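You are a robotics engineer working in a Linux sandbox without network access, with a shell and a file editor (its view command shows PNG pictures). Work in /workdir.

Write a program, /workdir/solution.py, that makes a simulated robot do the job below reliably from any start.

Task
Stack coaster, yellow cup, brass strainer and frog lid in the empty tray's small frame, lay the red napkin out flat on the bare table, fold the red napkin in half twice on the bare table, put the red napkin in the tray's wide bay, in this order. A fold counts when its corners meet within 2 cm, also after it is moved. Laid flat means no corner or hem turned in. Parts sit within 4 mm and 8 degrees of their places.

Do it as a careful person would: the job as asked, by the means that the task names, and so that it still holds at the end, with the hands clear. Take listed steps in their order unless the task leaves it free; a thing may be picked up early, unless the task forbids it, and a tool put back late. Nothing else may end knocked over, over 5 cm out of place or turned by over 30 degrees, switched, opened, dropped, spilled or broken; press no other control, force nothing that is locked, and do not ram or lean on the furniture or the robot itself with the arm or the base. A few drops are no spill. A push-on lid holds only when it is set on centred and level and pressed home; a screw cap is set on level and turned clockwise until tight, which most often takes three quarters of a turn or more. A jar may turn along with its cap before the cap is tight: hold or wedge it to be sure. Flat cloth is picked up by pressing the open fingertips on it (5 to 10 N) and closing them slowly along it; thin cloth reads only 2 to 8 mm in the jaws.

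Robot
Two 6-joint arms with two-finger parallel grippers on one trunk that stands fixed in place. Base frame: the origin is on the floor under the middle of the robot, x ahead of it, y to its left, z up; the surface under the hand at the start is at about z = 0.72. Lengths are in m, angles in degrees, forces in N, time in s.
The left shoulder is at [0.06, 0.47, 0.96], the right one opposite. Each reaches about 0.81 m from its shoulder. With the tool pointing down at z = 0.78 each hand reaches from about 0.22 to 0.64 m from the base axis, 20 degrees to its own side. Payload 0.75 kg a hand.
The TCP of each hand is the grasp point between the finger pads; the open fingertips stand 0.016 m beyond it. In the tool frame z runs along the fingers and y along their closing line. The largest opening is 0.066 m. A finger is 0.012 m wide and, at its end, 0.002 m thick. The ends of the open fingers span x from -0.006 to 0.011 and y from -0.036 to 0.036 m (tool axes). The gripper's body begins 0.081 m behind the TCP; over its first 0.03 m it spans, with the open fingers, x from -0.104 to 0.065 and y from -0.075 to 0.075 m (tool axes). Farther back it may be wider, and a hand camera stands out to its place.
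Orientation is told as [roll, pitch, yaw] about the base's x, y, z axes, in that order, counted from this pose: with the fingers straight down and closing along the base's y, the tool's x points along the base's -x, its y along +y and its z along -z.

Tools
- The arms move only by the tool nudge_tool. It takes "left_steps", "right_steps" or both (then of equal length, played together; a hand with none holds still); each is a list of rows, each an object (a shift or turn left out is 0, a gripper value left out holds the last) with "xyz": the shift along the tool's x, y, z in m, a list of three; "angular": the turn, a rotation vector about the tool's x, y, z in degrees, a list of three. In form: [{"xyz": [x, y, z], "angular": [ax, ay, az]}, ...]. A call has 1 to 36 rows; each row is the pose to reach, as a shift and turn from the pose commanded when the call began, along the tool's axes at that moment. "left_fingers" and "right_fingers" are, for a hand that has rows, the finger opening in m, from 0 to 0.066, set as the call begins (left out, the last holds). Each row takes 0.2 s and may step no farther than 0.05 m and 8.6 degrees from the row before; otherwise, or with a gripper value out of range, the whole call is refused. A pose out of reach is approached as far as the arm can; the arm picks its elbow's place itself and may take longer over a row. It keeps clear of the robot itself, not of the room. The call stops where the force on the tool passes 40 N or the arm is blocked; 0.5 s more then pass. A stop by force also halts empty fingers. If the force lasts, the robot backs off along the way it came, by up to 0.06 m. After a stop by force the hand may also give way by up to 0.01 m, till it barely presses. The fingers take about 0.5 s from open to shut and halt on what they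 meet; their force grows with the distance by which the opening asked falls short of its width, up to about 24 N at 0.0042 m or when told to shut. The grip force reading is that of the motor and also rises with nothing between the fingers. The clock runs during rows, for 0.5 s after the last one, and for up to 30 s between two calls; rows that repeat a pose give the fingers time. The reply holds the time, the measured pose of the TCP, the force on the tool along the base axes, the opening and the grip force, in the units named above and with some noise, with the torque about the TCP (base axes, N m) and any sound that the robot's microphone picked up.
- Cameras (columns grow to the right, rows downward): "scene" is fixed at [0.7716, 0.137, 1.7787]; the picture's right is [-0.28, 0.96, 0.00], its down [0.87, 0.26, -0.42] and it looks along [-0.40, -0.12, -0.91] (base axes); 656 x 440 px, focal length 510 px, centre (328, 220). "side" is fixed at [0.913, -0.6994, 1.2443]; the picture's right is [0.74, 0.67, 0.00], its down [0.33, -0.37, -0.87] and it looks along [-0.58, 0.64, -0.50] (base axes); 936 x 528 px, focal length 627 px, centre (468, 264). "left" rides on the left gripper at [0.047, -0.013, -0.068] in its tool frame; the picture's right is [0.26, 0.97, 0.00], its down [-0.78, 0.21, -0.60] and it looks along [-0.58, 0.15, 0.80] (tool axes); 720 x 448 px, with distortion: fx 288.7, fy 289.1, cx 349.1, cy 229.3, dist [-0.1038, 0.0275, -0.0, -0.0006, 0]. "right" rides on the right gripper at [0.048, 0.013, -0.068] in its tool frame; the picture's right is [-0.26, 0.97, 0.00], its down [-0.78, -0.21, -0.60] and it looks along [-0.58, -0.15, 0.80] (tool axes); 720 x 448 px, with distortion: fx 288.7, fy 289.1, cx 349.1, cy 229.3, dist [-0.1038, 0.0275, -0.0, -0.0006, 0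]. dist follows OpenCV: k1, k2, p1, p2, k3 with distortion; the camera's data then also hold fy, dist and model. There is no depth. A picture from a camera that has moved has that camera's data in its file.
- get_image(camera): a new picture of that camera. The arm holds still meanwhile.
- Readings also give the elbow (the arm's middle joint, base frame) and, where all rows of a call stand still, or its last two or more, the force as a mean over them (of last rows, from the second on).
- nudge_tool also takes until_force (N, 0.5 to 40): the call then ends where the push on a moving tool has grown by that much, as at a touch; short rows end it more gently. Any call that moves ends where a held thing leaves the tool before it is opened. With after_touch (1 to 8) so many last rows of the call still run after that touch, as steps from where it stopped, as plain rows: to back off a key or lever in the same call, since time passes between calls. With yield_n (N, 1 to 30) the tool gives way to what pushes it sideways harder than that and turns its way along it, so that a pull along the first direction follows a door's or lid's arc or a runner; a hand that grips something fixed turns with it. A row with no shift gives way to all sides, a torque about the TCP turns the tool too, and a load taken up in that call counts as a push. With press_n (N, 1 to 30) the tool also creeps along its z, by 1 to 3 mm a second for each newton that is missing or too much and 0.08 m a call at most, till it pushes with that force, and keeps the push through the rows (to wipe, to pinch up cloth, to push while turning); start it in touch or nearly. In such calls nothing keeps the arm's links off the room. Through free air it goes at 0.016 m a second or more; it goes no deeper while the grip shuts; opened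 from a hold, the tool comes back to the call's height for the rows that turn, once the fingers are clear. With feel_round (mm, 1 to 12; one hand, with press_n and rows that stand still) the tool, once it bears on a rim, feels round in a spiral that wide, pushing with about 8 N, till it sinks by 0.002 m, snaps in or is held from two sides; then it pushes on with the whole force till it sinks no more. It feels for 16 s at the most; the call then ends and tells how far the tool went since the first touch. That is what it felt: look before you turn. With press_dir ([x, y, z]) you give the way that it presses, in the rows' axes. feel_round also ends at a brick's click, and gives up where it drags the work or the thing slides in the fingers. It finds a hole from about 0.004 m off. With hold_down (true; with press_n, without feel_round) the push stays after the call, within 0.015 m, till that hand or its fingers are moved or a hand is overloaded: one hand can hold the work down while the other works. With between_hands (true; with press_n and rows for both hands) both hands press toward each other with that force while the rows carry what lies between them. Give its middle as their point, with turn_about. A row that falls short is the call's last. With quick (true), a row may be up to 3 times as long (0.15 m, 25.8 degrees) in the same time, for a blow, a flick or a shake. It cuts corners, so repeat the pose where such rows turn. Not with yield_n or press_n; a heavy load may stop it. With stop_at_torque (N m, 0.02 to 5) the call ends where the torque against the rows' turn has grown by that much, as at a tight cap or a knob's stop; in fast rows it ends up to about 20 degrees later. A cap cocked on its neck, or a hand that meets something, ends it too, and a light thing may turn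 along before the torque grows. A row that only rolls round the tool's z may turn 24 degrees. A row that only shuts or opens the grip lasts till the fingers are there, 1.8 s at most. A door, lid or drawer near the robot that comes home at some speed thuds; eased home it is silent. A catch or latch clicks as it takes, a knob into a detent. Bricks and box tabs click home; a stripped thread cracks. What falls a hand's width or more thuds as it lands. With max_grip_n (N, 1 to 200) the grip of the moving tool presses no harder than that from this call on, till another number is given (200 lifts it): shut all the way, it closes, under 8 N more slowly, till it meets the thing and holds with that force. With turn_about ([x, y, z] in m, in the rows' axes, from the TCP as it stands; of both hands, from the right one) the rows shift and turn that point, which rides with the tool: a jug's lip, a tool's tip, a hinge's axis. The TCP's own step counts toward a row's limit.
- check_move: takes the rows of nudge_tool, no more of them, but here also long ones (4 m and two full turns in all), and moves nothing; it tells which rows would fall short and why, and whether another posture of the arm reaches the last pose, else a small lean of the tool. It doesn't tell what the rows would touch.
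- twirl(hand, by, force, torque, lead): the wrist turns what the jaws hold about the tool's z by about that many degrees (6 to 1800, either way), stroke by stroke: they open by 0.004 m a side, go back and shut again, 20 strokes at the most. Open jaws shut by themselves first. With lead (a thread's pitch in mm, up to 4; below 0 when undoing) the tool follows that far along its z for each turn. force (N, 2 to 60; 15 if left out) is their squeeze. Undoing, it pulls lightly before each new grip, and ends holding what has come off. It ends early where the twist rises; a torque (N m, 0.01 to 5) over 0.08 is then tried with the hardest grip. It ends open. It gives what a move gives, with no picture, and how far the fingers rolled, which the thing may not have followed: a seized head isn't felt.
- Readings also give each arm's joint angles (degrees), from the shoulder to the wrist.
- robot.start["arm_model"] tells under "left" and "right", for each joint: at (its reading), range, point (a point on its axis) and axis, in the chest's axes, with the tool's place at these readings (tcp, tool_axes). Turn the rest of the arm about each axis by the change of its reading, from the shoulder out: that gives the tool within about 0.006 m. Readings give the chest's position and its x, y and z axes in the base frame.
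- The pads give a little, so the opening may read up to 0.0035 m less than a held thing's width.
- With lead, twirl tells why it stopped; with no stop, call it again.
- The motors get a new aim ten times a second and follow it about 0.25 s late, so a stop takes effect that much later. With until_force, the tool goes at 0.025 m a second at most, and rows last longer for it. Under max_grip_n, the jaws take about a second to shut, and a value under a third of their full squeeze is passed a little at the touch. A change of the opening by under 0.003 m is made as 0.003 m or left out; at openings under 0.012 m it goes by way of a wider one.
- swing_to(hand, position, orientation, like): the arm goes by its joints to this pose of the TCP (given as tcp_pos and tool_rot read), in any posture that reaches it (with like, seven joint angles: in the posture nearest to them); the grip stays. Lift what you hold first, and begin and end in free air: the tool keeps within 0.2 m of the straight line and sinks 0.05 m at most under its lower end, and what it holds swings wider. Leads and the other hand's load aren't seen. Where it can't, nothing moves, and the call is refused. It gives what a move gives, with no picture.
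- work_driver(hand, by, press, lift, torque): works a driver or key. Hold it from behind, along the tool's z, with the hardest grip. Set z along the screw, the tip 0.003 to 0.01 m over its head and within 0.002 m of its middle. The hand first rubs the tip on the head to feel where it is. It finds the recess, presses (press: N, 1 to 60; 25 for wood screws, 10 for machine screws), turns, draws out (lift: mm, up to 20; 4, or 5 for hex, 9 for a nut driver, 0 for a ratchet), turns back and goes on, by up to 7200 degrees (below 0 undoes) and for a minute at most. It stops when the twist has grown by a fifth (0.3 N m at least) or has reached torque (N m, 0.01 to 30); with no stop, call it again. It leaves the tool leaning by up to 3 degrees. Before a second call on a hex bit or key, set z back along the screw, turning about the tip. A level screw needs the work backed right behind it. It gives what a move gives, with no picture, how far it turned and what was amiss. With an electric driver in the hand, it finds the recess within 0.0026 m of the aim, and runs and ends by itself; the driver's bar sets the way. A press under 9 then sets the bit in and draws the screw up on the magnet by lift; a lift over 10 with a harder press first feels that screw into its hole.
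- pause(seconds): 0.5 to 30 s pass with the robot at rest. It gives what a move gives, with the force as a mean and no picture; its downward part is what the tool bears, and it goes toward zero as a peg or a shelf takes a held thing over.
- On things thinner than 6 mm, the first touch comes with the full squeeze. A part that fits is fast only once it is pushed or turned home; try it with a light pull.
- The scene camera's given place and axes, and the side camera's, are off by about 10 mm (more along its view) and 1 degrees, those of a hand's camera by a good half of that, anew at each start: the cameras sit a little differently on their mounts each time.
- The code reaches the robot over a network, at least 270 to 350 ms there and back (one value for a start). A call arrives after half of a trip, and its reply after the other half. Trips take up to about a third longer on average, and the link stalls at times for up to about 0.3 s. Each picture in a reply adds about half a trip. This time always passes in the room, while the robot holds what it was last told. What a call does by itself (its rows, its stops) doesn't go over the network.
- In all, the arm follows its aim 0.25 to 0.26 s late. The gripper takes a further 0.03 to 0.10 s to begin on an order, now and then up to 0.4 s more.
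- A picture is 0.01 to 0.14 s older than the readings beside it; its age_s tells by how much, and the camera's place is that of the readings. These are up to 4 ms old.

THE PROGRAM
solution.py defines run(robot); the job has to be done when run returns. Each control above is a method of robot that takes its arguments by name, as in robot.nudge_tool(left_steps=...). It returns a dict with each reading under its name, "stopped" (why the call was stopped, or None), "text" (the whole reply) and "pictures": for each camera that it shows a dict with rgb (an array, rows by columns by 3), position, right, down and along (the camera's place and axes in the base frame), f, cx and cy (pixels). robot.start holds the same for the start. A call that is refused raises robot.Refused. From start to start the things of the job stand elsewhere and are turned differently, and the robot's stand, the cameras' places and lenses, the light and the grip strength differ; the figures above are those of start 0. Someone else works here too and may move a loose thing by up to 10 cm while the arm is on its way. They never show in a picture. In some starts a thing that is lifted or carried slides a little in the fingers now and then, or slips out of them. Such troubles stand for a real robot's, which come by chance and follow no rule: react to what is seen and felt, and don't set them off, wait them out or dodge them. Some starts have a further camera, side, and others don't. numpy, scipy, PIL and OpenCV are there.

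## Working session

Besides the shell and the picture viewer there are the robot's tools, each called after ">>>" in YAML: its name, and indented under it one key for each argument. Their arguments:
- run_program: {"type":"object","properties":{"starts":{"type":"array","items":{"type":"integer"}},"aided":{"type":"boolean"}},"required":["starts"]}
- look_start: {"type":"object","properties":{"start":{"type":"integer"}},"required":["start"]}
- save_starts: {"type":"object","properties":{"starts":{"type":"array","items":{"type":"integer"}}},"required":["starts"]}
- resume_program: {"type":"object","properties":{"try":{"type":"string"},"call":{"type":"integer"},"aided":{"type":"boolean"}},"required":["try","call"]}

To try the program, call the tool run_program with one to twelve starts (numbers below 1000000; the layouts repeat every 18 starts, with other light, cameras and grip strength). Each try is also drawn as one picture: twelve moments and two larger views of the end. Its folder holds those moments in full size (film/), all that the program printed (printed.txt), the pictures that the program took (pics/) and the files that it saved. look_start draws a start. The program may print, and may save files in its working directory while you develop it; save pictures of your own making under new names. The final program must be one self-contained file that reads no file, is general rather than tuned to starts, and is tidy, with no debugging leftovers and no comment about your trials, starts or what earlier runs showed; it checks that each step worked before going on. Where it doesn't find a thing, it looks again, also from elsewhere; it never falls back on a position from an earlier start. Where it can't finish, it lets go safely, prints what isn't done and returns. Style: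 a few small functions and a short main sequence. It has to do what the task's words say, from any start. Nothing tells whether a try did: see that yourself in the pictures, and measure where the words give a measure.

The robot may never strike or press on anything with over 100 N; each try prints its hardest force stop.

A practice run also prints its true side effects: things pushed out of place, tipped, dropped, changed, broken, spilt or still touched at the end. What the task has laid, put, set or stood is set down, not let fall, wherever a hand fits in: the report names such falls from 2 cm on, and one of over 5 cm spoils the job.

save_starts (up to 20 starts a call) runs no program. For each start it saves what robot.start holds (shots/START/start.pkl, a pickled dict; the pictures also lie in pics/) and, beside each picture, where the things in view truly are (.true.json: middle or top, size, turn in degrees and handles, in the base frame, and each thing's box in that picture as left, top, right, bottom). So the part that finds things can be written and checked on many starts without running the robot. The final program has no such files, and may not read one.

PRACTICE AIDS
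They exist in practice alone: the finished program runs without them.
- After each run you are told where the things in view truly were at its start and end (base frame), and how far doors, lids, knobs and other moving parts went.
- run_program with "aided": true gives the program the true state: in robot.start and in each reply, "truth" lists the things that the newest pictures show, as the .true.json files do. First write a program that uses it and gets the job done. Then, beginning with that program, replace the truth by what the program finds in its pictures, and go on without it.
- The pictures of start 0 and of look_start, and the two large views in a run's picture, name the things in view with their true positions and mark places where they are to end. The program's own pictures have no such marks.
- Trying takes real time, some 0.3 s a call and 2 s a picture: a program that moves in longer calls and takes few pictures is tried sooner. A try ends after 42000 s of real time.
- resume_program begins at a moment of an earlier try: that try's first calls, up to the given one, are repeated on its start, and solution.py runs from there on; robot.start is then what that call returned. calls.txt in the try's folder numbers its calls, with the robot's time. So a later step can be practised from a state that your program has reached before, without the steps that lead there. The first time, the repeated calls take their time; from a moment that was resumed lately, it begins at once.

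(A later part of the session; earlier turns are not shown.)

```bash
cd /workdir && cat src/b2_robot.py src/c_vision.py
```

```text
# ---------------------------------------------------------------- the robot

# How readily a hand yields, as Room.ease takes it.
FREE = (0.01, 15, 15, 15)    # empty, in the air
HELD = (0, 15, 20, 15)       # with cloth in its fingers
LEVEL = (0, 0, 15, 4)        # both fingertips at one height


class Arm:
    """Kinematics of one arm, with its lag and the errors that its readings do not show."""

    JOINTS = [0, 1, 3, 4, 5, 6]
    # Spread of the errors: joint zeros (radians), base shift, camera shift and turn.
    SPREAD = np.array([.012, .008, .008, .04, .04, .05] + [.006] * 3 + [.004] * 3 + [.008] * 3)
    # How far friction lets each joint trail its command.
    PLAY = np.radians([.15, .65, .42, .1, .12, .1])

    def __init__(self, side, start):
        model, chest = start["arm_model"][side], np.array(start["chest position"])
        self.side = side
        self.zero = np.radians(model["at"])[self.JOINTS]
        self.limits = np.radians(model["range"])[self.JOINTS]
        self.points = np.array(model["point"])[self.JOINTS] + chest
        self.axes = unit(np.array(model["axis"])[self.JOINTS])
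        tool = Rotation.from_matrix(np.array(model["tool_axes"]).T).as_matrix()
        self.tool = frame(tool, model["tcp"] + chest) @ frame(position=UP * TIP)
        self.shoulder = self.points[1]
        self.error, self.wood = np.zeros(len(self.SPREAD)), None
        self.floor = 0.0             # how high the fingertips seem to be when they touch the table
        self.note(start)
        self.play = np.zeros(6)
        self.take_stock()

    def note(self, reply):
        angles = Rotation.from_euler("xyz", reply[self.side + "_tool_rot"], degrees=True)
        tcp = frame(angles.as_matrix() @ np.diag([-1.0, 1, -1]), reply[self.side + "_tcp_pos"])
        self.read = tcp @ frame(position=UP * TIP)
        self.joints = self.solve(self.read, np.radians(reply[self.side + "_joint angles"])[self.JOINTS])[0]
        self.width = reply[self.side + "_grip_width"]

    def take_stock(self):
        """Counts what the hand has missed so far as done, so that the next move makes up for it."""
        self.sent = self.chain(self.joints + self.play)[0]

    def chain(self, joints):
        """The hand's pose, and a point and the axis of each joint."""
        pose, points, axes = np.eye(4), [], []
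        for point, axis, angle in zip(self.points, self.axes, joints - self.zero):
            points.append(apply(pose, point))
            axes.append(pose[:3, :3] @ axis)
            spin = turn(axis * angle)
            pose = pose @ frame(spin, point - spin @ point)
        return pose @ self.tool, np.array(points), np.array(axes)

    def solve(self, pose, joints):
        """Joint angles near the given ones for a pose, and how far they miss it."""
        for _ in range(25):
            now, points, axes = self.chain(joints)
            miss = np.concatenate(gap(now, pose))
            if norm(miss) < 2e-5:
                break
            slope = np.hstack([np.cross(axes, now[:3, 3] - points), axes]).T
            step = slope.T @ np.linalg.solve(slope @ slope.T + 1e-4 * np.eye(6), miss)
            joints = np.clip(joints + step / max(1, 2 * norm(step)), *self.limits.T)
        return joints, norm(miss)

    def posture(self, poses):
        """For a stack of hand poses: elbows, wrists, and the wrist's swing, bend and roll in degrees."""
        fingers = poses[:, :3, 2]
        wrist = poses[:, :3, 3] - 0.216 * fingers
        span = norm(wrist - self.shoulder)[:, None]
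        out = (wrist - self.shoulder) / span
        hinge = unit(np.cross(UP, out))
        along = (span ** 2 + 0.306 ** 2 - 0.3 ** 2) / (2 * span)
        elbow = self.shoulder + out * along + np.cross(out, hinge) * np.sqrt(np.maximum(0.306 ** 2 - along ** 2, 0))
        fore = unit(wrist - elbow)
        axis = unit(np.cross(fore, fingers))
        swing, roll, flat = (np.arctan2(dot(np.cross(a, b), about), dot(a, b)) for a, b, about in (
            (hinge, axis, fore), (axis, poses[:, :3, 1], fingers), (hinge, poses[:, :3, 1], fingers)))
        bend = np.arccos(np.clip(dot(fore, fingers), -1, 1))
        return elbow, wrist, np.degrees([swing, bend, flat + wrap(roll - flat, 2 * np.pi)]).T

    def halfway(self, a, b):
        """A pose between two, on the way round that the wrist can roll."""
        outward = np.array([heading(pose[:3, 3] - self.shoulder) for pose in (a, b)])
        first, last = outward + wrap([heading(pose[:3, 1]) - 90 for pose in (a, b)] - outward)
        half = np.r_[0, 0, 0, UP * np.radians(last - first) / 2]
        return between(nudged(a, half), nudged(b, -half), 0.5)

    def true_pose(self, joints, error):
        return shifted(self.chain(joints + error[:6])[0], error[6:9])

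    @property
    def pose(self):
        return self.true_pose(self.joints, self.error)

    @property
    def tip(self):
        return self.pose[:3, 3]

    def pressing(self, force):
        """The options that make a call press straight down."""
        return {"press_n": force, "press_dir": (-self.pose[2, :3]).tolist()}

    def outline(self):
        """Centres and radii of balls that cover the whole arm."""
        elbow, wrist, _ = self.posture(self.pose[None])
        links = np.vstack([np.linspace(wrist[0], elbow[0], 12), np.linspace(elbow[0], self.shoulder, 10)])
        hand = Room.BALLS[:, :3] + np.outer(Room.BALLS[:, 4], [0, self.width / 2, 0])
        tips = [(0, side * self.width / 2, -back) for side in (-1, 1) for back in (.005, .017, .042)]
        return (np.vstack([apply(self.pose, np.vstack([hand, tips])), links]),
                np.r_[Room.BALLS[:, 3], [.005, .007, .012] * 2, [.03] * 12, [.045] * 10])

    def lead(self, poses):
        """Commands that take the hand truly through the poses, each with the joints' share of play."""
        joints, anchor, play, last, out = self.joints, self.joints, self.play, self.sent, []
        for pose in poses:
            joints = self.solve(shifted(pose, -self.error[6:9]), joints + self.error[:6])[0] - self.error[:6]
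            moved = np.abs(joints - anchor) > 0.001
            play = np.where(moved, self.PLAY * np.sign(joints - anchor), play)
            anchor = np.where(moved, joints, anchor)
            command = self.chain(anchor + play)[0]
            shift, spin = gap(last, command)
            last = between(last, command, 1 / max(1, norm(shift) / 0.046, norm(spin) / 0.11))
            out.append((last, play))
        return out

    def row(self, command):
        """The step from the last command to this one, as nudge_tool takes it."""
        step = frame(position=UP * TIP) @ np.linalg.inv(self.sent) @ command @ frame(position=-UP * TIP)
        return {"xyz": step[:3, 3].tolist(),
                "angular": Rotation.from_matrix(step[:3, :3]).as_rotvec(degrees=True).tolist()}


class Rig:
    """Both arms and the cameras."""

    def __init__(self, robot):
        self.robot = robot
        self.left, self.right = Arm("left", robot.start), Arm("right", robot.start)
        self.arms = (self.left, self.right)
        self.room, self.stand = Room(), Stand()

    def look(self, arm=None):
        """A new picture from a hand's camera, or else from the scene camera."""
        mount = arm or self.stand
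        picture = self.robot.get_image(camera=mount.side)["pictures"][mount.side]
        return View(picture, mount, [other for other in self.arms if other is not arm])

    def ease(self, stations, give, grip=None, alone=False):
        """The stations, changed so as to keep clear and in reach, and the worst strain that is left."""
        eased, change, worst = [], None, 0.0
        widths = {arm: arm.width if grip is None or arm not in stations[0] else grip for arm in self.arms}
        for goals in stations:
            others = {} if alone else now(self.arms)
            poses, change, strain = self.room.ease({**others, **goals}, widths, {arm: give for arm in goals}, change)
            eased.append(poses)
            worst = max(worst, strain)
        return eased, worst

    def steer(self, *stations, give=HELD, **options):
        """A move on which the hands turn aside as far as they must, and pass by a station that stops them."""
        way = fill([now(stations[0]), *stations], 0.04, 12)
        way, strain = self.ease(way, give, options.get("grip"))
        if strain > Room.MARGIN:
            raise Trouble("no clear way for the arms")
        for attempt in range(3):
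            if self.move(*way, **options):
                return True
            reached = np.argmin([sum(norm(arm.tip - goal[:3, 3]) for arm, goal in goals.items()) for goals in way])
            way = way[reached + 2:] or way[-1:]
        return False

    def travel(self, goals, over=0.13, give=FREE, speed=0.17, **options):
        """Takes the hands up to a height over the table, across and down to their goals."""
        def raised(pose):
            return shifted(pose, UP * max(0, TABLE + over - pose[2, 3]))

        first, last = ({arm: raised(poses[arm]) for arm in goals} for poses in (now(goals), goals))
        halfway = {arm: arm.halfway(first[arm], last[arm]) for arm in goals}
        return self.steer(first, halfway, last, goals, give=give, speed=speed, **options)

    def move(self, *stations, speed=0.14, grip=None, free=True, **options):
        """Takes the hands through stations, each a pose for every moving arm. True unless stopped.

        What a free move misses, the next one makes up for; not so where a touch may hold it back.
        """
        arms = list(stations[0])
        dense = fill([now(arms), *stations], 0.2 * speed, 5.0)
        plans = {arm: arm.lead([station[arm] for station in dense]) for arm in arms}
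        for first in range(0, len(dense), 27):
            part = {arm: plan[first:first + 27] for arm, plan in plans.items()}
            if not self.send({arm: [arm.row(pose) for pose, _ in plan] for arm, plan in part.items()}, grip, options):
                return False
            for arm, plan in part.items():
                arm.sent, arm.play = plan[-1]
        for arm in arms:
            if free:
                arm.take_stock()
        return True

    def send(self, rows, grip, options):
        call = dict(options)
        for arm in rows:
            call[arm.side + "_steps"] = rows[arm]
            if grip is not None:
                call[arm.side + "_fingers"] = float(grip)
        try:
            reply = self.robot.nudge_tool(**call)
        except self.robot.Refused as refusal:
            raise Trouble(f"a move was refused ({refusal})")
        short = bool(reply["stopped"]) or "out of reach" in reply["text"]
        for arm in self.arms:
            arm.note(reply)
            if arm in rows and (short or "press_n" in options):
                arm.take_stock()
        return not short

    def lower(self, goals, hover=0.005, within=0.0012, point=(0, 0, 0)):
        """Stops over the goals to correct what a point of the hand misses, then goes down. False if held up."""
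        def off(arm):
            return norm(apply(arm.pose - goals[arm], point)[:2]) > within

        if not self.move(lifted(goals, hover), speed=0.045):
            return False
        for _ in range(4):
            if arms := list(filter(off, goals)):
                self.move({arm: shifted(goals[arm], UP * (arm.tip[2] - goals[arm][2, 3] - .0005)) for arm in arms})
        return self.move(goals, speed=0.02, free=False) and all(arm.tip[2] < goals[arm][2, 3] + .004 for arm in goals)

    def stay(self, arms, rows=1, grip=None, **options):
        self.send({arm: [{"xyz": [0, 0, 0]}] * rows for arm in arms}, grip, options)

    def press(self, arm, force, rows, grip=None, **options):
        self.stay([arm], rows, grip, **arm.pressing(force), **options)


def now(arms):
    return {arm: arm.pose for arm in arms}


def lifted(poses, height):
    return {arm: shifted(pose, UP * height) for arm, pose in poses.items()}


def fill(stations, shift, spin):
    """The stations after the first, with more between them so that no step exceeds shift or spin."""
    dense = []
    for last, goals in zip(stations, stations[1:]):
        gaps = [gap(last[arm], goals[arm]) for arm in goals]
        count = max(1, int(np.ceil(max(max(norm(s) / shift, np.degrees(norm(r)) / spin) for s, r in gaps))))
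        dense += [{arm: between(last[arm], goals[arm], (k + 1) / count) for arm in goals} for k in range(count)]
    return dense


# ---------------------------------------------------------------- pictures

class Stand:
    """The scene camera's mount: its shift and turn from the given place."""

    SPREAD = np.array([.015] * 3 + [.025] * 3)
    side = "scene"

    def __init__(self):
        self.error, self.wood = np.zeros(6), None


class View:
    """One picture, and the way between its pixels and the base frame."""

    def __init__(self, picture, mount, others=()):
        self.rgb, self.mount = np.asarray(picture["rgb"]), mount
        axes = np.array([picture["right"], picture["down"], picture["along"]]).T
        self.given = frame(Rotation.from_matrix(axes).as_matrix(), picture["position"])
        self.lens = np.array([[picture["f"], 0, picture["cx"]],
                              [0, picture.get("fy", picture["f"]), picture["cy"]], [0, 0, 1.0]])
        self.warp = np.array(picture.get("dist", np.zeros(5)), float)
        self.clear = np.ones(self.rgb.shape[:2], np.float32)
        if isinstance(mount, Arm):
            self.joints, self.width = mount.joints, mount.width
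            self.given = np.linalg.inv(mount.read) @ self.given
        self.known = None
        self.mask_arms(others)
        soft = cv2.GaussianBlur(self.rgb.astype(np.float32), (0, 0), 0.7)
        logs = np.log(soft + 8)
        self.warmth = (soft[..., 0] - soft[..., 2]) / (soft.sum(2) + 10)
        self.tints = np.dstack([logs[..., 0] - logs[..., 1], logs[..., 1] - logs[..., 2], np.log(soft.mean(2) + 8)])
        if mount.wood is None:
            tints, seen = self.from_above(grid([.36, -.4], [.7, .3], .005), wood=0)
            bright = tints[seen][tints[seen][:, 2] > np.percentile(tints[seen][:, 2], 40)]
            mount.wood = np.median(bright, 0)

    def poses(self):
        """The poses of the hand, if any, and of the camera, with the mount's errors as now known."""
        error = self.mount.error
        if self.known is None or (self.known[0] != error).any():
            hand = self.mount.true_pose(self.joints, error) if isinstance(self.mount, Arm) else np.eye(4)
            self.known = error.copy(), hand, hand @ nudged(self.given, error[-6:])
        return self.known[1:]

    hand = property(lambda self: self.poses()[0])
    pose = property(lambda self: self.poses()[1])

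    def shows(self, point, within=9.0):
        """Whether a point falls on the picture; for a hand's camera, also whether it is this near."""
        near = norm(point - self.pose[:3, 3]) < within or isinstance(self.mount, Stand)
        return near and bool(np.all(np.abs(self.project(point) / self.clear.shape[::-1] - 0.5) < 0.55))

    def mask_arms(self, others):
        """Marks the pixels that the camera's own fingers or the other arms may cover."""
        eye = self.pose[:3, 3]
        if isinstance(self.mount, Arm):
            for side in (-1, 1):
                outline = [(x, side * (self.width / 2 + y), -back) for back, x0, x1, y1 in FINGER
                           for x in (x0, x1) for y in (-.002, y1)]
                pixels = self.project(apply(self.hand, outline)).astype(np.int32)
                cv2.fillConvexPoly(self.clear, cv2.convexHull(pixels), 0)
        for arm in others:
            for ball, radius in zip(*arm.outline()):
                if (ball - eye) @ self.pose[:3, 2] > 0.5 * norm(ball - eye):
                    size = self.lens[0, 0] * (radius + 0.003) / ((ball - eye) @ self.pose[:3, 2])
                    cv2.circle(self.clear, self.project(ball).astype(int).tolist(), int(size), 0, -1)

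    def without(self, *things):
        """The same picture with these things masked."""
        view = copy.copy(self)
        view.clear = self.clear.copy()
        for thing in things:
            pixels = self.project(apply(thing.pose, thing.hull * [1.1, 1.1, 1])).astype(np.int32)
            cv2.fillConvexPoly(view.clear, cv2.convexHull(pixels), 0)
        return view

    def project(self, points):
        """Pixels of points; those far outside the field of view stay far outside."""
        seen = (np.asarray(points) - self.pose[:3, 3]) @ self.pose[:3, :3]
        depth = np.maximum(seen[..., 2], 1e-3)
        x, y = seen[..., 0] / depth, seen[..., 1] / depth
        k1, k2, p1, p2, k3 = self.warp
        r = np.minimum(x * x + y * y, 4)
        gain = 1 + r * (k1 + r * (k2 + r * k3))
        u = x * gain + 2 * p1 * x * y + p2 * (r + 2 * x * x)
        v = y * gain + 2 * p2 * x * y + p1 * (r + 2 * y * y)
        return np.stack([u, v], -1) * self.lens[[0, 1], [0, 1]] + self.lens[:2, 2]

    def rays(self, pixels):
        pixels = np.asarray(pixels, float).reshape(-1, 1, 2)
        flat = cv2.undistortPointsIter(pixels, self.lens, self.warp, None, None, (3, 30, 1e-9))[:, 0]
        return unit(np.c_[flat, np.ones(len(flat))] @ self.pose[:3, :3].T)

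    def ground(self, pixels, height=0.0):
        """Where the pixels' rays meet a level plane this high over the table."""
        rays, eye = self.rays(pixels), self.pose[:3, 3]
        return eye + rays * ((TABLE + height - eye[2]) / np.minimum(rays[:, 2], -1e-3))[:, None]

    def from_above(self, points, wood=None):
        """The tints at a grid of points, less those of the table's wood, and which points are in sight.

        Tints are the logs of red over green, of green over blue and of the brightness.
        """
        pixels = self.project(points)
        return sample(self.tints, pixels) - (self.mount.wood if wood is None else wood), sample(self.clear, pixels) > .99


# A finger's outline: distance from its tip, extent along the tool's x, thickness.
FINGER = ((-.002, -.008, .008, .004), (.02, -.011, .013, .014), (.045, -.018, .018, .03), (.07, -.024, .021, .035))


def sample(image, pixels):
    pixels = np.clip(pixels, -9, 9999).astype(np.float32)
    return cv2.remap(image, pixels[..., 0], pixels[..., 1], cv2.INTER_LINEAR)


def grid(low, high, cell, height=0.0):
    x, y = np.meshgrid(np.arange(low[0], high[0], cell), np.arange(low[1], high[1], cell), indexing="ij")
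    return np.dstack([x, y, np.full(x.shape, TABLE + height)])


def adjust(terms, unknowns, scale, rounds=3):
    """Robust least squares on the errors of the unknowns. A term is a function and what it depends on."""
    slots = [(holder, k) for holder in unknowns for k in np.flatnonzero(holder.SPREAD)]
    spread = np.array([holder.SPREAD[k] for holder, k in slots])
    for _ in range(rounds):
        normal, slope = np.eye(len(slots)), np.array([holder.error[k] for holder, k in slots]) / spread
        for misses, *holders in terms:
            base, columns = misses(), []
            used = [i for i, (holder, _) in enumerate(slots) if holder in holders]
            for i in used:
                holder, k = slots[i]
                holder.error[k] += 1e-3 * spread[i]
                columns.append((misses() - base) / 1e-3)
                holder.error[k] -= 1e-3 * spread[i]
            weighted = np.reshape(columns, (len(used), len(base))) / (scale ** 2 + base ** 2) / 4
            normal[np.ix_(used, used)] += weighted @ np.reshape(columns, weighted.shape).T
            slope[used] += weighted @ base
        for (holder, k), step in zip(slots, np.linalg.solve(normal, slope) * spread):
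            holder.error[k] -= step


# ---------------------------------------------------------------- things of known shape

class Thing:
    """A thing of the job: its outline, its colour and where it is thought to be."""

    # How freely a fit may shift and turn it.
    LYING = np.array([.03, .03, 0, 0, 0, .2])
    LOOSE = np.array([.004, .004, .004, .06, .06, .03])

    def __init__(self, name, rings, colour, height, contrast=lambda warmth, *tints: warmth):
        """rings: half length, half width, corner radius and height of its sections, in mm.

        colour tells how like it the tints are at that height; contrast falls across its outline.
        """
        self.name, self.colour, self.height, self.contrast = name, colour, height, contrast
        self.half = np.max(rings, 0)[:2] / 1000
        self.corner = max(rings)[2] / 1000
        self.round = self.corner >= self.half.max()
        angles = np.radians(np.concatenate([np.linspace(0, 90, 9) + 90 * k for k in range(4)]))
        signs = np.repeat([[1, 1], [-1, 1], [-1, -1], [1, -1]], 9, 0)
        self.hull = np.vstack([np.c_[signs * [a - r, b - r] + r * np.c_[np.cos(angles), np.sin(angles)], [z] * 36]
                               for a, b, r, z in rings]) / 1000
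        self.put(np.eye(4))

    def put(self, pose, spread=LYING):
        self.seat, self.error = pose, np.zeros(6)
        self.SPREAD = spread * [1, 1, 1, 1, 1, not self.round]

    @property
    def pose(self):
        return nudged(self.seat, self.error)

    @property
    def place(self):
        return self.pose[:3, 3]

    @property
    def yaw(self):
        return heading(self.pose[:3, 0])

    def spot(self, view, low, high, cell=0.003, yaw=None):
        """The best match of its colour and outline in an area: the pose and a score up to 1."""
        rim = self.half.max() * 1.5
        points = grid(np.array(low[:2]) - rim, np.array(high[:2]) + rim, cell, self.height)
        tints, seen = view.from_above(points)
        likeness = np.clip(self.colour(*np.moveaxis(tints, -1, 0)), 0, 1).astype(np.float32) * seen
        reach = np.arange(-int(rim / cell), int(rim / cell) + 1) * cell
        offsets, edge = np.dstack(np.meshgrid(reach, reach, indexing="ij")), len(reach) // 2
        best = (None, -1)
        turns = np.arange(-45, 45 if self.half[0] == self.half[1] else 135, 6) if yaw is None else [yaw - 5, yaw, yaw + 5]
        for yaw in [0] if self.round else turns:
            beyond = np.abs(offsets @ level([0, 0, 0], yaw)[:2, :2]) - self.half + self.corner
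            out = norm(np.maximum(beyond, 0)) - self.corner
            inner, outer = (out <= 0).astype(np.float32), ((out > .004) & (out < .013)).astype(np.float32)
            inside, around, shown = (cv2.filter2D(image, -1, part / part.sum())[edge:-edge, edge:-edge] for image, part
                                     in ((likeness, inner), (likeness, outer), (seen.astype(np.float32), outer)))
            score = inside - around - (1 - shown) / 2
            at = np.unravel_index(score.argmax(), score.shape)
            if score[at] > best[1]:
                best = level(at_height(points[edge:, edge:][at], 0), yaw), score[at]
        return best

    def edges(self, view, reach):
        """A term that tells how far its outline lies from the edges seen within reach pixels, and their share."""
        away = apply(self.pose, self.hull) - view.pose[:3, 3]
        corners = self.hull[cv2.convexHull((away[:, :2] / -away[:, 2:] * 1000).astype(np.float32), returnPoints=False)[:, 0]]
        sides = np.roll(corners, -1, 0) - corners
        run = np.r_[0, np.cumsum(norm(sides))]
        marks = np.linspace(0, run[-1], 48 if self.half.max() < .05 else 120, endpoint=False)
        index = np.searchsorted(run, marks, "right") - 1
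        points = corners[index] + unit(sides[index]) * (marks - run[index])[:, None]
        pixels = view.project(apply(self.pose, points))
        outward = unit(view.project(apply(self.pose, points + unit(sides[index]) * 1e-4)) - pixels) @ [[0, 1], [-1, 0]]
        steps = np.arange(-reach, reach + 0.1, 0.5)
        lines = pixels[:, None] + outward[:, None] * steps[:, None]
        image = self.contrast(sample(view.warmth, lines), *np.moveaxis(sample(view.tints, lines) - view.mount.wood, -1, 0))
        fall = -ndimage.gaussian_filter1d(image, 2, order=1) * (sample(view.clear, lines) > .99)
        peak = np.argmax(fall * np.exp(-0.5 * (steps / reach) ** 2), 1).clip(1, len(steps) - 2)
        before, top, after = (fall[np.arange(len(peak)), peak + k] for k in (-1, 0, 1))
        offset = steps[peak] + 0.25 * np.clip((before - after) / np.minimum(before - 2 * top + after, -1e-9), -1, 1)
        shown = sample(view.clear, lines[:, ::max(1, len(steps) // 2)]).min(1) > .99
        good = shown & (top > 0.004)
        points, outward, found = points[good], outward[good], (pixels + outward * offset[:, None])[good]
        share = np.sum(good & (np.abs(offset) < 1.5)) / max(shown.sum(), 0.4 * len(good))
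        return (lambda: dot(view.project(apply(self.pose, points)) - found, outward), view.mount, self), share

    def fit(self, views, reaches=(16, 10, 6, 4, 3)):
        """Moves it onto its edges in the pictures. Tells the share of its visible outline that matches."""
        for reach in reaches:
            adjust([self.edges(view, reach)[0] for view in views], [self], max(reach / 5, 0.6), rounds=2)
        return np.mean([self.edges(view, 4)[1] for view in views])


def turned(*profile):
    """The sections of a round thing from its radii and heights."""
    return [(radius, radius, radius, height) for radius, height in profile]


def band(value, low, high, soft):
    return np.minimum(value - low, high - value) / soft + 0.5


def near_frog(red, yellow):
    return ndimage.maximum_filter(ndimage.uniform_filter(1.0 * ((red < -.17) & (yellow > .3)), 3), 13)


TRAY = Thing("tray", [(95, 140, 8.5, 5), (95, 140, 8.5, 14), (92.6, 137.6, 8.5, 0)],
             lambda red, yellow, light: np.minimum(band(red, .09, .45, .08), band(yellow, .08, .6, .08)), .012)
DISH = Thing("dish", [(86, 86, 21, 19), (75, 75, 21, 0)],
             lambda red, yellow, light: np.maximum(red / .5, band(yellow, .12, .6, .1)), .02)
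COASTER = Thing("coaster", [(40 - inset, 27 - inset, 2.6 - inset, z) for inset, z in
                            ((2.5, 0), (.7, .7), (0, 2.5), (0, 11.5), (.7, 13.3), (2.5, 14))] + turned((24, 17)),
                lambda red, yellow, light: np.minimum(-light / .5, band(red - yellow, .06, .35, .08)), .01,
                lambda warmth, red, yellow, light: (red - yellow) / 2 - light / 40)
CUP = Thing("cup", turned((26.2, 50), (27.6, 48), (27.3, 20), (25.5, 14), (20, 4)),
            lambda red, yellow, light: np.minimum((yellow - .4) / .3, 1 - near_frog(red, yellow)), .035)
STRAINER = Thing("strainer", turned((26.2, 31.5), (26.2, 24), (19, 0)),
                 lambda red, yellow, light: np.min([(yellow + light.clip(0)) / .25, (.75 - yellow) / .15,
                                                    1 - near_frog(red, yellow)], 0), .025,
                 lambda warmth, red, yellow, light: warmth + .3 * light.clip(0))
BORE = Thing("strainer's bore", turned((19.6, 32)), None, .032, lambda warmth, red, yellow, light: -light / 3)
LID = Thing("lid", turned((26.4, 9.6), (26.4, 6)),
            lambda red, yellow, light: np.minimum(yellow / .4, near_frog(red, yellow)), .01)
PARTS = (COASTER, CUP, STRAINER, LID)
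THINGS = (TRAY, DISH, *PARTS)
```

```bash
cd /workdir && cat src/d_survey.py src/f_cloth.py src/i_main.py
```

```text
# ---------------------------------------------------------------- the survey

def park(rig, arms=None):
    """Takes the hands up and out of the scene camera's way."""
    goals = {arm: hand_pose([.16, .22 * side, .97], -70 * side) for arm, side in zip(rig.arms, (1, -1))
             if arm in (arms or rig.arms) and norm(arm.tip - [.16, .22 * side, .97]) > 0.03}
    if goals:
        rig.travel(goals, grip=OPEN)


def find_crate(view):
    """The corner of the tall yellow crate that is nearest to the work, or None."""
    red, yellow, light = np.moveaxis(view.tints - view.mount.wood, -1, 0)
    labels, _ = ndimage.label(ndimage.binary_opening((yellow - 1.5 * red + light.clip(0) / 2 > .4) & (view.clear > 0)))
    sizes = np.bincount(labels[labels > 0], minlength=1)
    if sizes.max() < 1200:
        return None
    pixels = np.argwhere(labels == sizes.argmax())[:, ::-1]
    rim, foot = (np.percentile(view.ground(pixels, height), 0.2, axis=0) for height in (0.31, 0))
    return np.maximum(rim, foot - 0.012)


def find_edge(view):
    """How far ahead the table begins."""
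    points = grid([TRAY.place[0] - .17, DISH.place[1] + .13], TRAY.place - [.085, .15, 0], .003)
    tints = np.median(view.from_above(points)[0], 1) * [3, 3, 1]
    return points[1 + norm(tints[2:] - tints[:-2]).argmax(), 0, 0] + .005


def mark(room, *things):
    """Tells the room where these things stand."""
    for thing in things:
        top = thing.hull[:, 2].max() + (0.025 if thing is LID else 0.002)
        room.put(thing.name, thing.place + UP * top / 2, [*thing.half, top / 2], thing.yaw)


def furnish(room, view, margin):
    """Tells the room where the table's edge, the tray, the dish and the crate are."""
    room.edge = find_edge(view)
    mark(room, TRAY, DISH)
    corner = find_crate(view)
    if corner is not None:
        room.put("crate", at_height(corner + 0.2, 0.155), np.array([.2, .2, .155]) + margin)


def find_parts(view, parts, low, high):
    """Puts each part where it matches best and no other has been found. Returns those found."""
    view, found = copy.copy(view), []
    view.clear = view.clear.copy()
    for part in parts:
        pose, score = part.spot(view, low, high)
        if score > 0.55:
            part.put(pose)
            found.append(part)
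            cv2.fillConvexPoly(view.clear, cv2.convexHull(view.project(apply(pose, part.hull)).astype(np.int32)), 0)
    return found


def first_look(rig):
    """Finds all things roughly in the scene picture."""
    for attempt in range(3):
        view = rig.look()
        missing = []
        for thing, low, high in ((TRAY, [.2, 0], [.65, .6]), (DISH, [.2, -.6], [.75, 0])):
            pose, score = thing.spot(view, low, high, cell=0.004)
            thing.put(pose)
            missing += [thing] * bool(score < 0.45)
        found = find_parts(view, PARTS, [TRAY.place[0] - .14, DISH.place[1] + .13], TRAY.place + [.35, .02, 0])
        missing += [part for part in PARTS if part not in found]
        if not missing:
            return view
    raise Trouble("cannot find the " + ", ".join(thing.name for thing in missing))


def tour(rig):
    """Pictures of the things from both hands, in many postures."""
    near = sorted((part.place for part in PARTS), key=lambda place: norm(place - rig.right.shoulder))
    tray, dish, middle = TRAY.place, DISH.place, (near[0] + near[1]) / 2
    stops = [((tray, 0, 0, .24), (near[0], 30, 35, .2)),
             ((tray, 35, 0, .15), (middle, 70, 40, .14)),
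             ((tray - [0, .06, 0], -20, 15, .1), (near[0], 120, 20, .12)),
             ((tray, -70, -10, .17), (dish, 90, 15, .15)),
             ((near[2], -30, 35, .16), (dish, 0, 0, .2)),
             ((middle, -100, 30, .13), (dish, -45, 15, .11)),
             ((near[0], -30, 15, .11), (dish, 20, -20, .13))]
    views = []
    for stop in stops:
        rig.travel({arm: aimed(*aim) for arm, aim in zip(rig.arms, stop)}, over=0.09)
        views += [rig.look(arm) for arm in rig.arms]
    return views


def fingertips(arm, views):
    """A term that ties a hand's camera to its open fingertips, which are dark in all its pictures."""
    view = views[0]
    light = np.sort([view.rgb.max(2) for view in views], 0)[-2]
    dark = np.argwhere(ndimage.binary_opening(light < 0.6 * np.exp(arm.wood[2]), np.ones((2, 2))))[:, ::-1]
    tips = np.array([[.006, side * (view.width / 2 + .0005), 0] for side in (-1, 1)])

    def pixels(points):
        return view.project(apply(view.hand, points))

    near = [dark[norm(dark - pixel) < 60] for pixel in pixels(tips)]
    if not all(map(len, near)):
        raise Trouble(f"cannot see the {arm.side} fingertips")
    found = [part[np.argmax(part @ way)] for part, way in zip(near, pixels(tips * [1, .97, 1] + UP * .002) - pixels(tips))]
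    return lambda: np.repeat(pixels(tips) - found, 25), arm


def sighting(thing, view):
    """A term that ties a thing to where its colour shows in a picture, or None."""
    if not view.shows(thing.place, 0.55):
        return None
    pose, score = thing.spot(view, thing.place - .06, thing.place + .06, cell=0.004, yaw=thing.yaw)
    pixel = view.project(pose[:3, 3] + UP * thing.height)
    return (lambda: view.project(thing.place + UP * thing.height) - pixel, view.mount, thing) if score > 0.6 else None


def calibrate(rig, views):
    """Finds the errors of the arms and the cameras, together with the places of the things."""
    unknowns = [*rig.arms, rig.stand, *THINGS]
    tips = [fingertips(arm, [view for view in views if view.mount is arm]) for arm in rig.arms]
    adjust(tips, unknowns, 5)
    sightings = [term for view in views for thing in THINGS if (term := sighting(thing, view))]
    for scale in (12, 5, 2, 2):
        adjust(tips + sightings, unknowns, scale)
    for reach in (16, 16, 12, 12, 10, 8, 8, 6, 6, 5, 4, 4, 3, 3):
        edges = [thing.edges(view, reach) for view in views for thing in THINGS if view.shows(thing.place, 0.55)]
        adjust(tips + [term for term, _ in edges], unknowns, max(reach / 4, 0.6), rounds=2)
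    return np.mean([share for _, share in edges])


def survey(rig):
    """Finds all things and calibrates the arms and the cameras on them."""
    for attempt in range(2):
        park(rig)
        scene = first_look(rig)
        furnish(rig.room, scene, 0.035)
        if calibrate(rig, [scene, *tour(rig)]) > 0.45:
            return furnish(rig.room, scene, 0.003)
    raise Trouble("the cameras do not agree on where the things are")


def look_over(rig):
    """A scene picture with the hands out of the way. Finds the tray and the dish again if they have moved."""
    park(rig)
    view = rig.look()
    for thing in (TRAY, DISH):
        pose, score = thing.spot(view, thing.place - .12, thing.place + .12, cell=0.004)
        if score > 0.45 and norm(pose[:3, 3] - thing.place) > .015:
            thing.put(pose)
            thing.fit([view])
            mark(rig.room, thing)
    return view


# ---------------------------------------------------------------- seeing and gripping the napkin

SIDE = 0.268                 # length of a hem as it lies
HOLD = 0.121                 # half the distance between two hands that hold a hem by its corners


class Outline:
    """The napkin's outline in a square area of a picture, taken to lie at a height over the table."""

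    def __init__(self, view, middle, half, height=0.003):
        cell = max(0.0007, half / 280)
        points = grid(middle[:2] - half, middle[:2] + half, cell, height)
        tints, seen = view.from_above(points)
        red = ndimage.binary_opening(seen & (tints[..., 0] - tints[..., 1] > .4))
        rims = cv2.findContours(red.astype(np.uint8), cv2.RETR_EXTERNAL, cv2.CHAIN_APPROX_NONE)[0]
        rim = max(rims, key=cv2.contourArea, default=np.zeros((1, 1, 2), np.int32))
        column, row = rim[:, 0].T
        run = np.r_[0, np.cumsum(norm(np.diff(points[row, column], axis=0)))]
        even = np.searchsorted(run, np.arange(0, run[-1] + 1e-6, 0.001)).clip(0, len(run) - 1)
        self.rim = points[row, column][even]
        self.real = ndimage.binary_erosion(seen, iterations=4)[row, column][even]
        self.area = cv2.contourArea(rim) * cell ** 2
        inside = cv2.fillPoly(np.zeros(red.shape, np.uint8), [rim], 1)
        self.middle = points[inside > 0].mean(0)
        self.inner = points[::4, ::4][ndimage.distance_transform_edt(inside)[::4, ::4] * cell > .026]

    def tips(self, span=22, widest=125):
        """Its corners anticlockwise, each a point and the heading into the cloth, as judged over span mm of rim."""
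        back, ahead = (unit(np.roll(self.rim, step, 0) - self.rim) for step in (span, -span))
        sharp = np.where(np.cross(ahead, back)[:, 2] > 0, dot(back, ahead), -1) + 1e-9 * np.arange(len(back))
        peaks = (sharp == ndimage.maximum_filter1d(sharp, 2 * span, mode="wrap")) & (sharp > np.cos(np.radians(widest)))
        found = []
        for index in np.flatnonzero(peaks & ndimage.minimum_filter1d(self.real, span, mode="wrap")):
            near, inward = np.take(self.rim, index + np.arange(-6, 7), 0, mode="wrap"), back[index] + ahead[index]
            found.append((near[np.argmin(near @ inward)], heading(inward)))
        return found

    def tip_near(self, point, within, **options):
        """The corner that is nearest to a point, or None."""
        near = [tip for tip in self.tips(**options) if norm((tip[0] - point)[:2]) < within]
        return min(near, key=lambda tip: norm((tip[0] - point)[:2]), default=None)

    def farthest(self, corner, way):
        """The point of the rim near a corner that lies farthest along a way; None if that is out of sight."""
        near = norm((self.rim - corner)[:, :2]) < .045
        index = np.argmax(self.rim @ way + near)
        return self.rim[index] if near[index] and self.real[index] else None

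    def fills(self, length, width, slack):
        """Whether it is about a rectangle of this size."""
        size = sorted(cv2.minAreaRect(self.rim[:, :2].astype(np.float32))[1])
        return np.allclose(size, [width, length], atol=slack) and self.area > (.92 - 6 * slack) * size[0] * size[1]

    def corners(self):
        """Its outermost points near left, near right, far right and far left."""
        yaw = wrap(cv2.minAreaRect(self.rim[:, :2].astype(np.float32))[2], 90)
        return np.array([self.rim[np.argmax(self.rim @ toward(yaw + 135 + 90 * k))] for k in range(4)])


def overview(rig, height=0.003):
    """The napkin's outline in the scene picture."""
    return Outline(look_over(rig), np.array([rig.room.edge + .2, TRAY.place[1] - .3]), 0.5, height)


def pinch_pose(tip, inward, bite, yaw, lean):
    """The fingertips on the table either side of a corner, reaching in from its tip as far as the bite."""
    pose = hand_pose([0, 0, 0], yaw, lean)
    end = apply(pose, np.outer(np.linspace(-.006, .011, 18), [1, 0, 0]))
    low = end[:, 2].min()
    return shifted(pose, at_height(tip + toward(inward) * (bite - max(end[end[:, 2] < low + .003] @ toward(inward))), -low))


def stance(rig, arm, tip, inward, width=0.05, bite=0.023, lean=10, outward=False):
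    """What the easiest pinch of a corner costs, and its pose as a function of the corner's place."""
    options = [(2 * abs(turn_) + abs(tilt - lean), inward + 180 * outward + turn_, tilt)
               for turn_ in range(-30, 31, 5) for tilt in range(-20, 51, 5)]
    poses = np.array([pinch_pose(tip, inward, bite, yaw, tilt) for _, yaw, tilt in options])
    over = rig.room.arm_strain(arm, poses, width)[1].max(1)
    brink = poses[:, 0, 3] - np.abs(poses[:, 0, 1]) * width / 2 < rig.room.edge
    costs = np.array([cost for cost, *_ in options]) + 3000 * np.maximum(over + .003, 0) + NO_WAY * (brink | (over > .005))
    return costs.min(), lambda place: pinch_pose(place, inward, bite, *options[costs.argmin()][1:])


def has_cloth(*arms):
    return all(.0006 < arm.width < .012 for arm in arms)


def close_ups(rig, corners, width):
    """Looks at a corner with each hand, and returns where they truly are; None if one is not there."""
    rig.travel({arm: aimed(at_height(tip, 0), yaw, -5, .08) for arm, (tip, yaw) in corners.items()}, over=.1, grip=width)
    found = {arm: Outline(rig.look(arm), tip, .07).tip_near(tip, .03) for arm, (tip, _) in corners.items()}
    return found if all(found.values()) else None


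def sweep(rig, goals, width):
    """Sets the open fingertips on the table and shuts them on the cloth between them."""
    rig.steer(lifted(goals, .03), give=(0.003, 10, 10, 5), grip=width, max_grip_n=200)
    rig.lower(goals, hover=.014, within=.002)
    for arm in goals:
        rig.press(arm, 6, 3)
        arm.floor = np.clip(arm.tip[2] - goals[arm][2, 3] + .001, -.005, .002)
        for force in (6, 4, 3):
            if arm.width > .012:
                rig.press(arm, force, 2, grip=0)
    return has_cloth(*goals)


def pinch_corners(rig, corners):
    """Takes a corner of a single layer in each hand."""
    found = close_ups(rig, {arm: (tip, heading(stance(rig, arm, tip, inward)[1](tip)[:3, 1]) - 90)
                            for arm, (tip, inward) in corners.items()}, 0.05)
    if found is None:
        return False
    plans = {arm: stance(rig, arm, found[arm][0], corners[arm][1]) for arm in found}
    return all(cost < NO_WAY for cost, _ in plans.values()) and sweep(
        rig, {arm: pose(found[arm][0]) for arm, (_, pose) in plans.items()}, 0.05)


def let_go(rig, arms, width=0.045):
    rig.stay(arms, grip=width)
    rig.steer(lifted(now(arms), .05), give=FREE, speed=0.08)


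def hem(rig, site, ahead, height, lean):
    """Both hands holding a hem by its corners, ahead of a point and at a height."""
    return {arm: hand_pose(site + [ahead, HOLD * side, height + arm.floor], -45 * side, lean)
            for arm, side in zip(rig.arms, (1, -1))}


# ---------------------------------------------------------------- the job

def withdraw(rig):
    """Sets down whatever the hands still hold, and takes them clear."""
    for arm in rig.arms:
        if .0006 < arm.width < .059:
            floor = rig.room.top_near(arm.tip, .03) + .003
            rig.move({arm: shifted(arm.pose, UP * min(0, floor - arm.tip[2]))}, speed=0.04, free=False, until_force=10)
            rig.stay([arm], grip=OPEN)
            rig.move(lifted(now([arm]), .06), speed=0.06)
    park(rig)


def run(robot):
    rig = Rig(robot)
    steps = {"find the things": survey,
             **{f"stack the {part.name}": partial(stack, part=part) for part in PARTS},
             "lay out and fold the napkin": fold_napkin,
             "put the napkin in the tray": stow}
    try:
        for name in list(steps):
            steps[name](rig)
            del steps[name]
    except Trouble as trouble:
        print(f"Not done: {'; '.join(steps)}. Reason: {trouble}.")
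        with suppress(Trouble):
            withdraw(rig)
```

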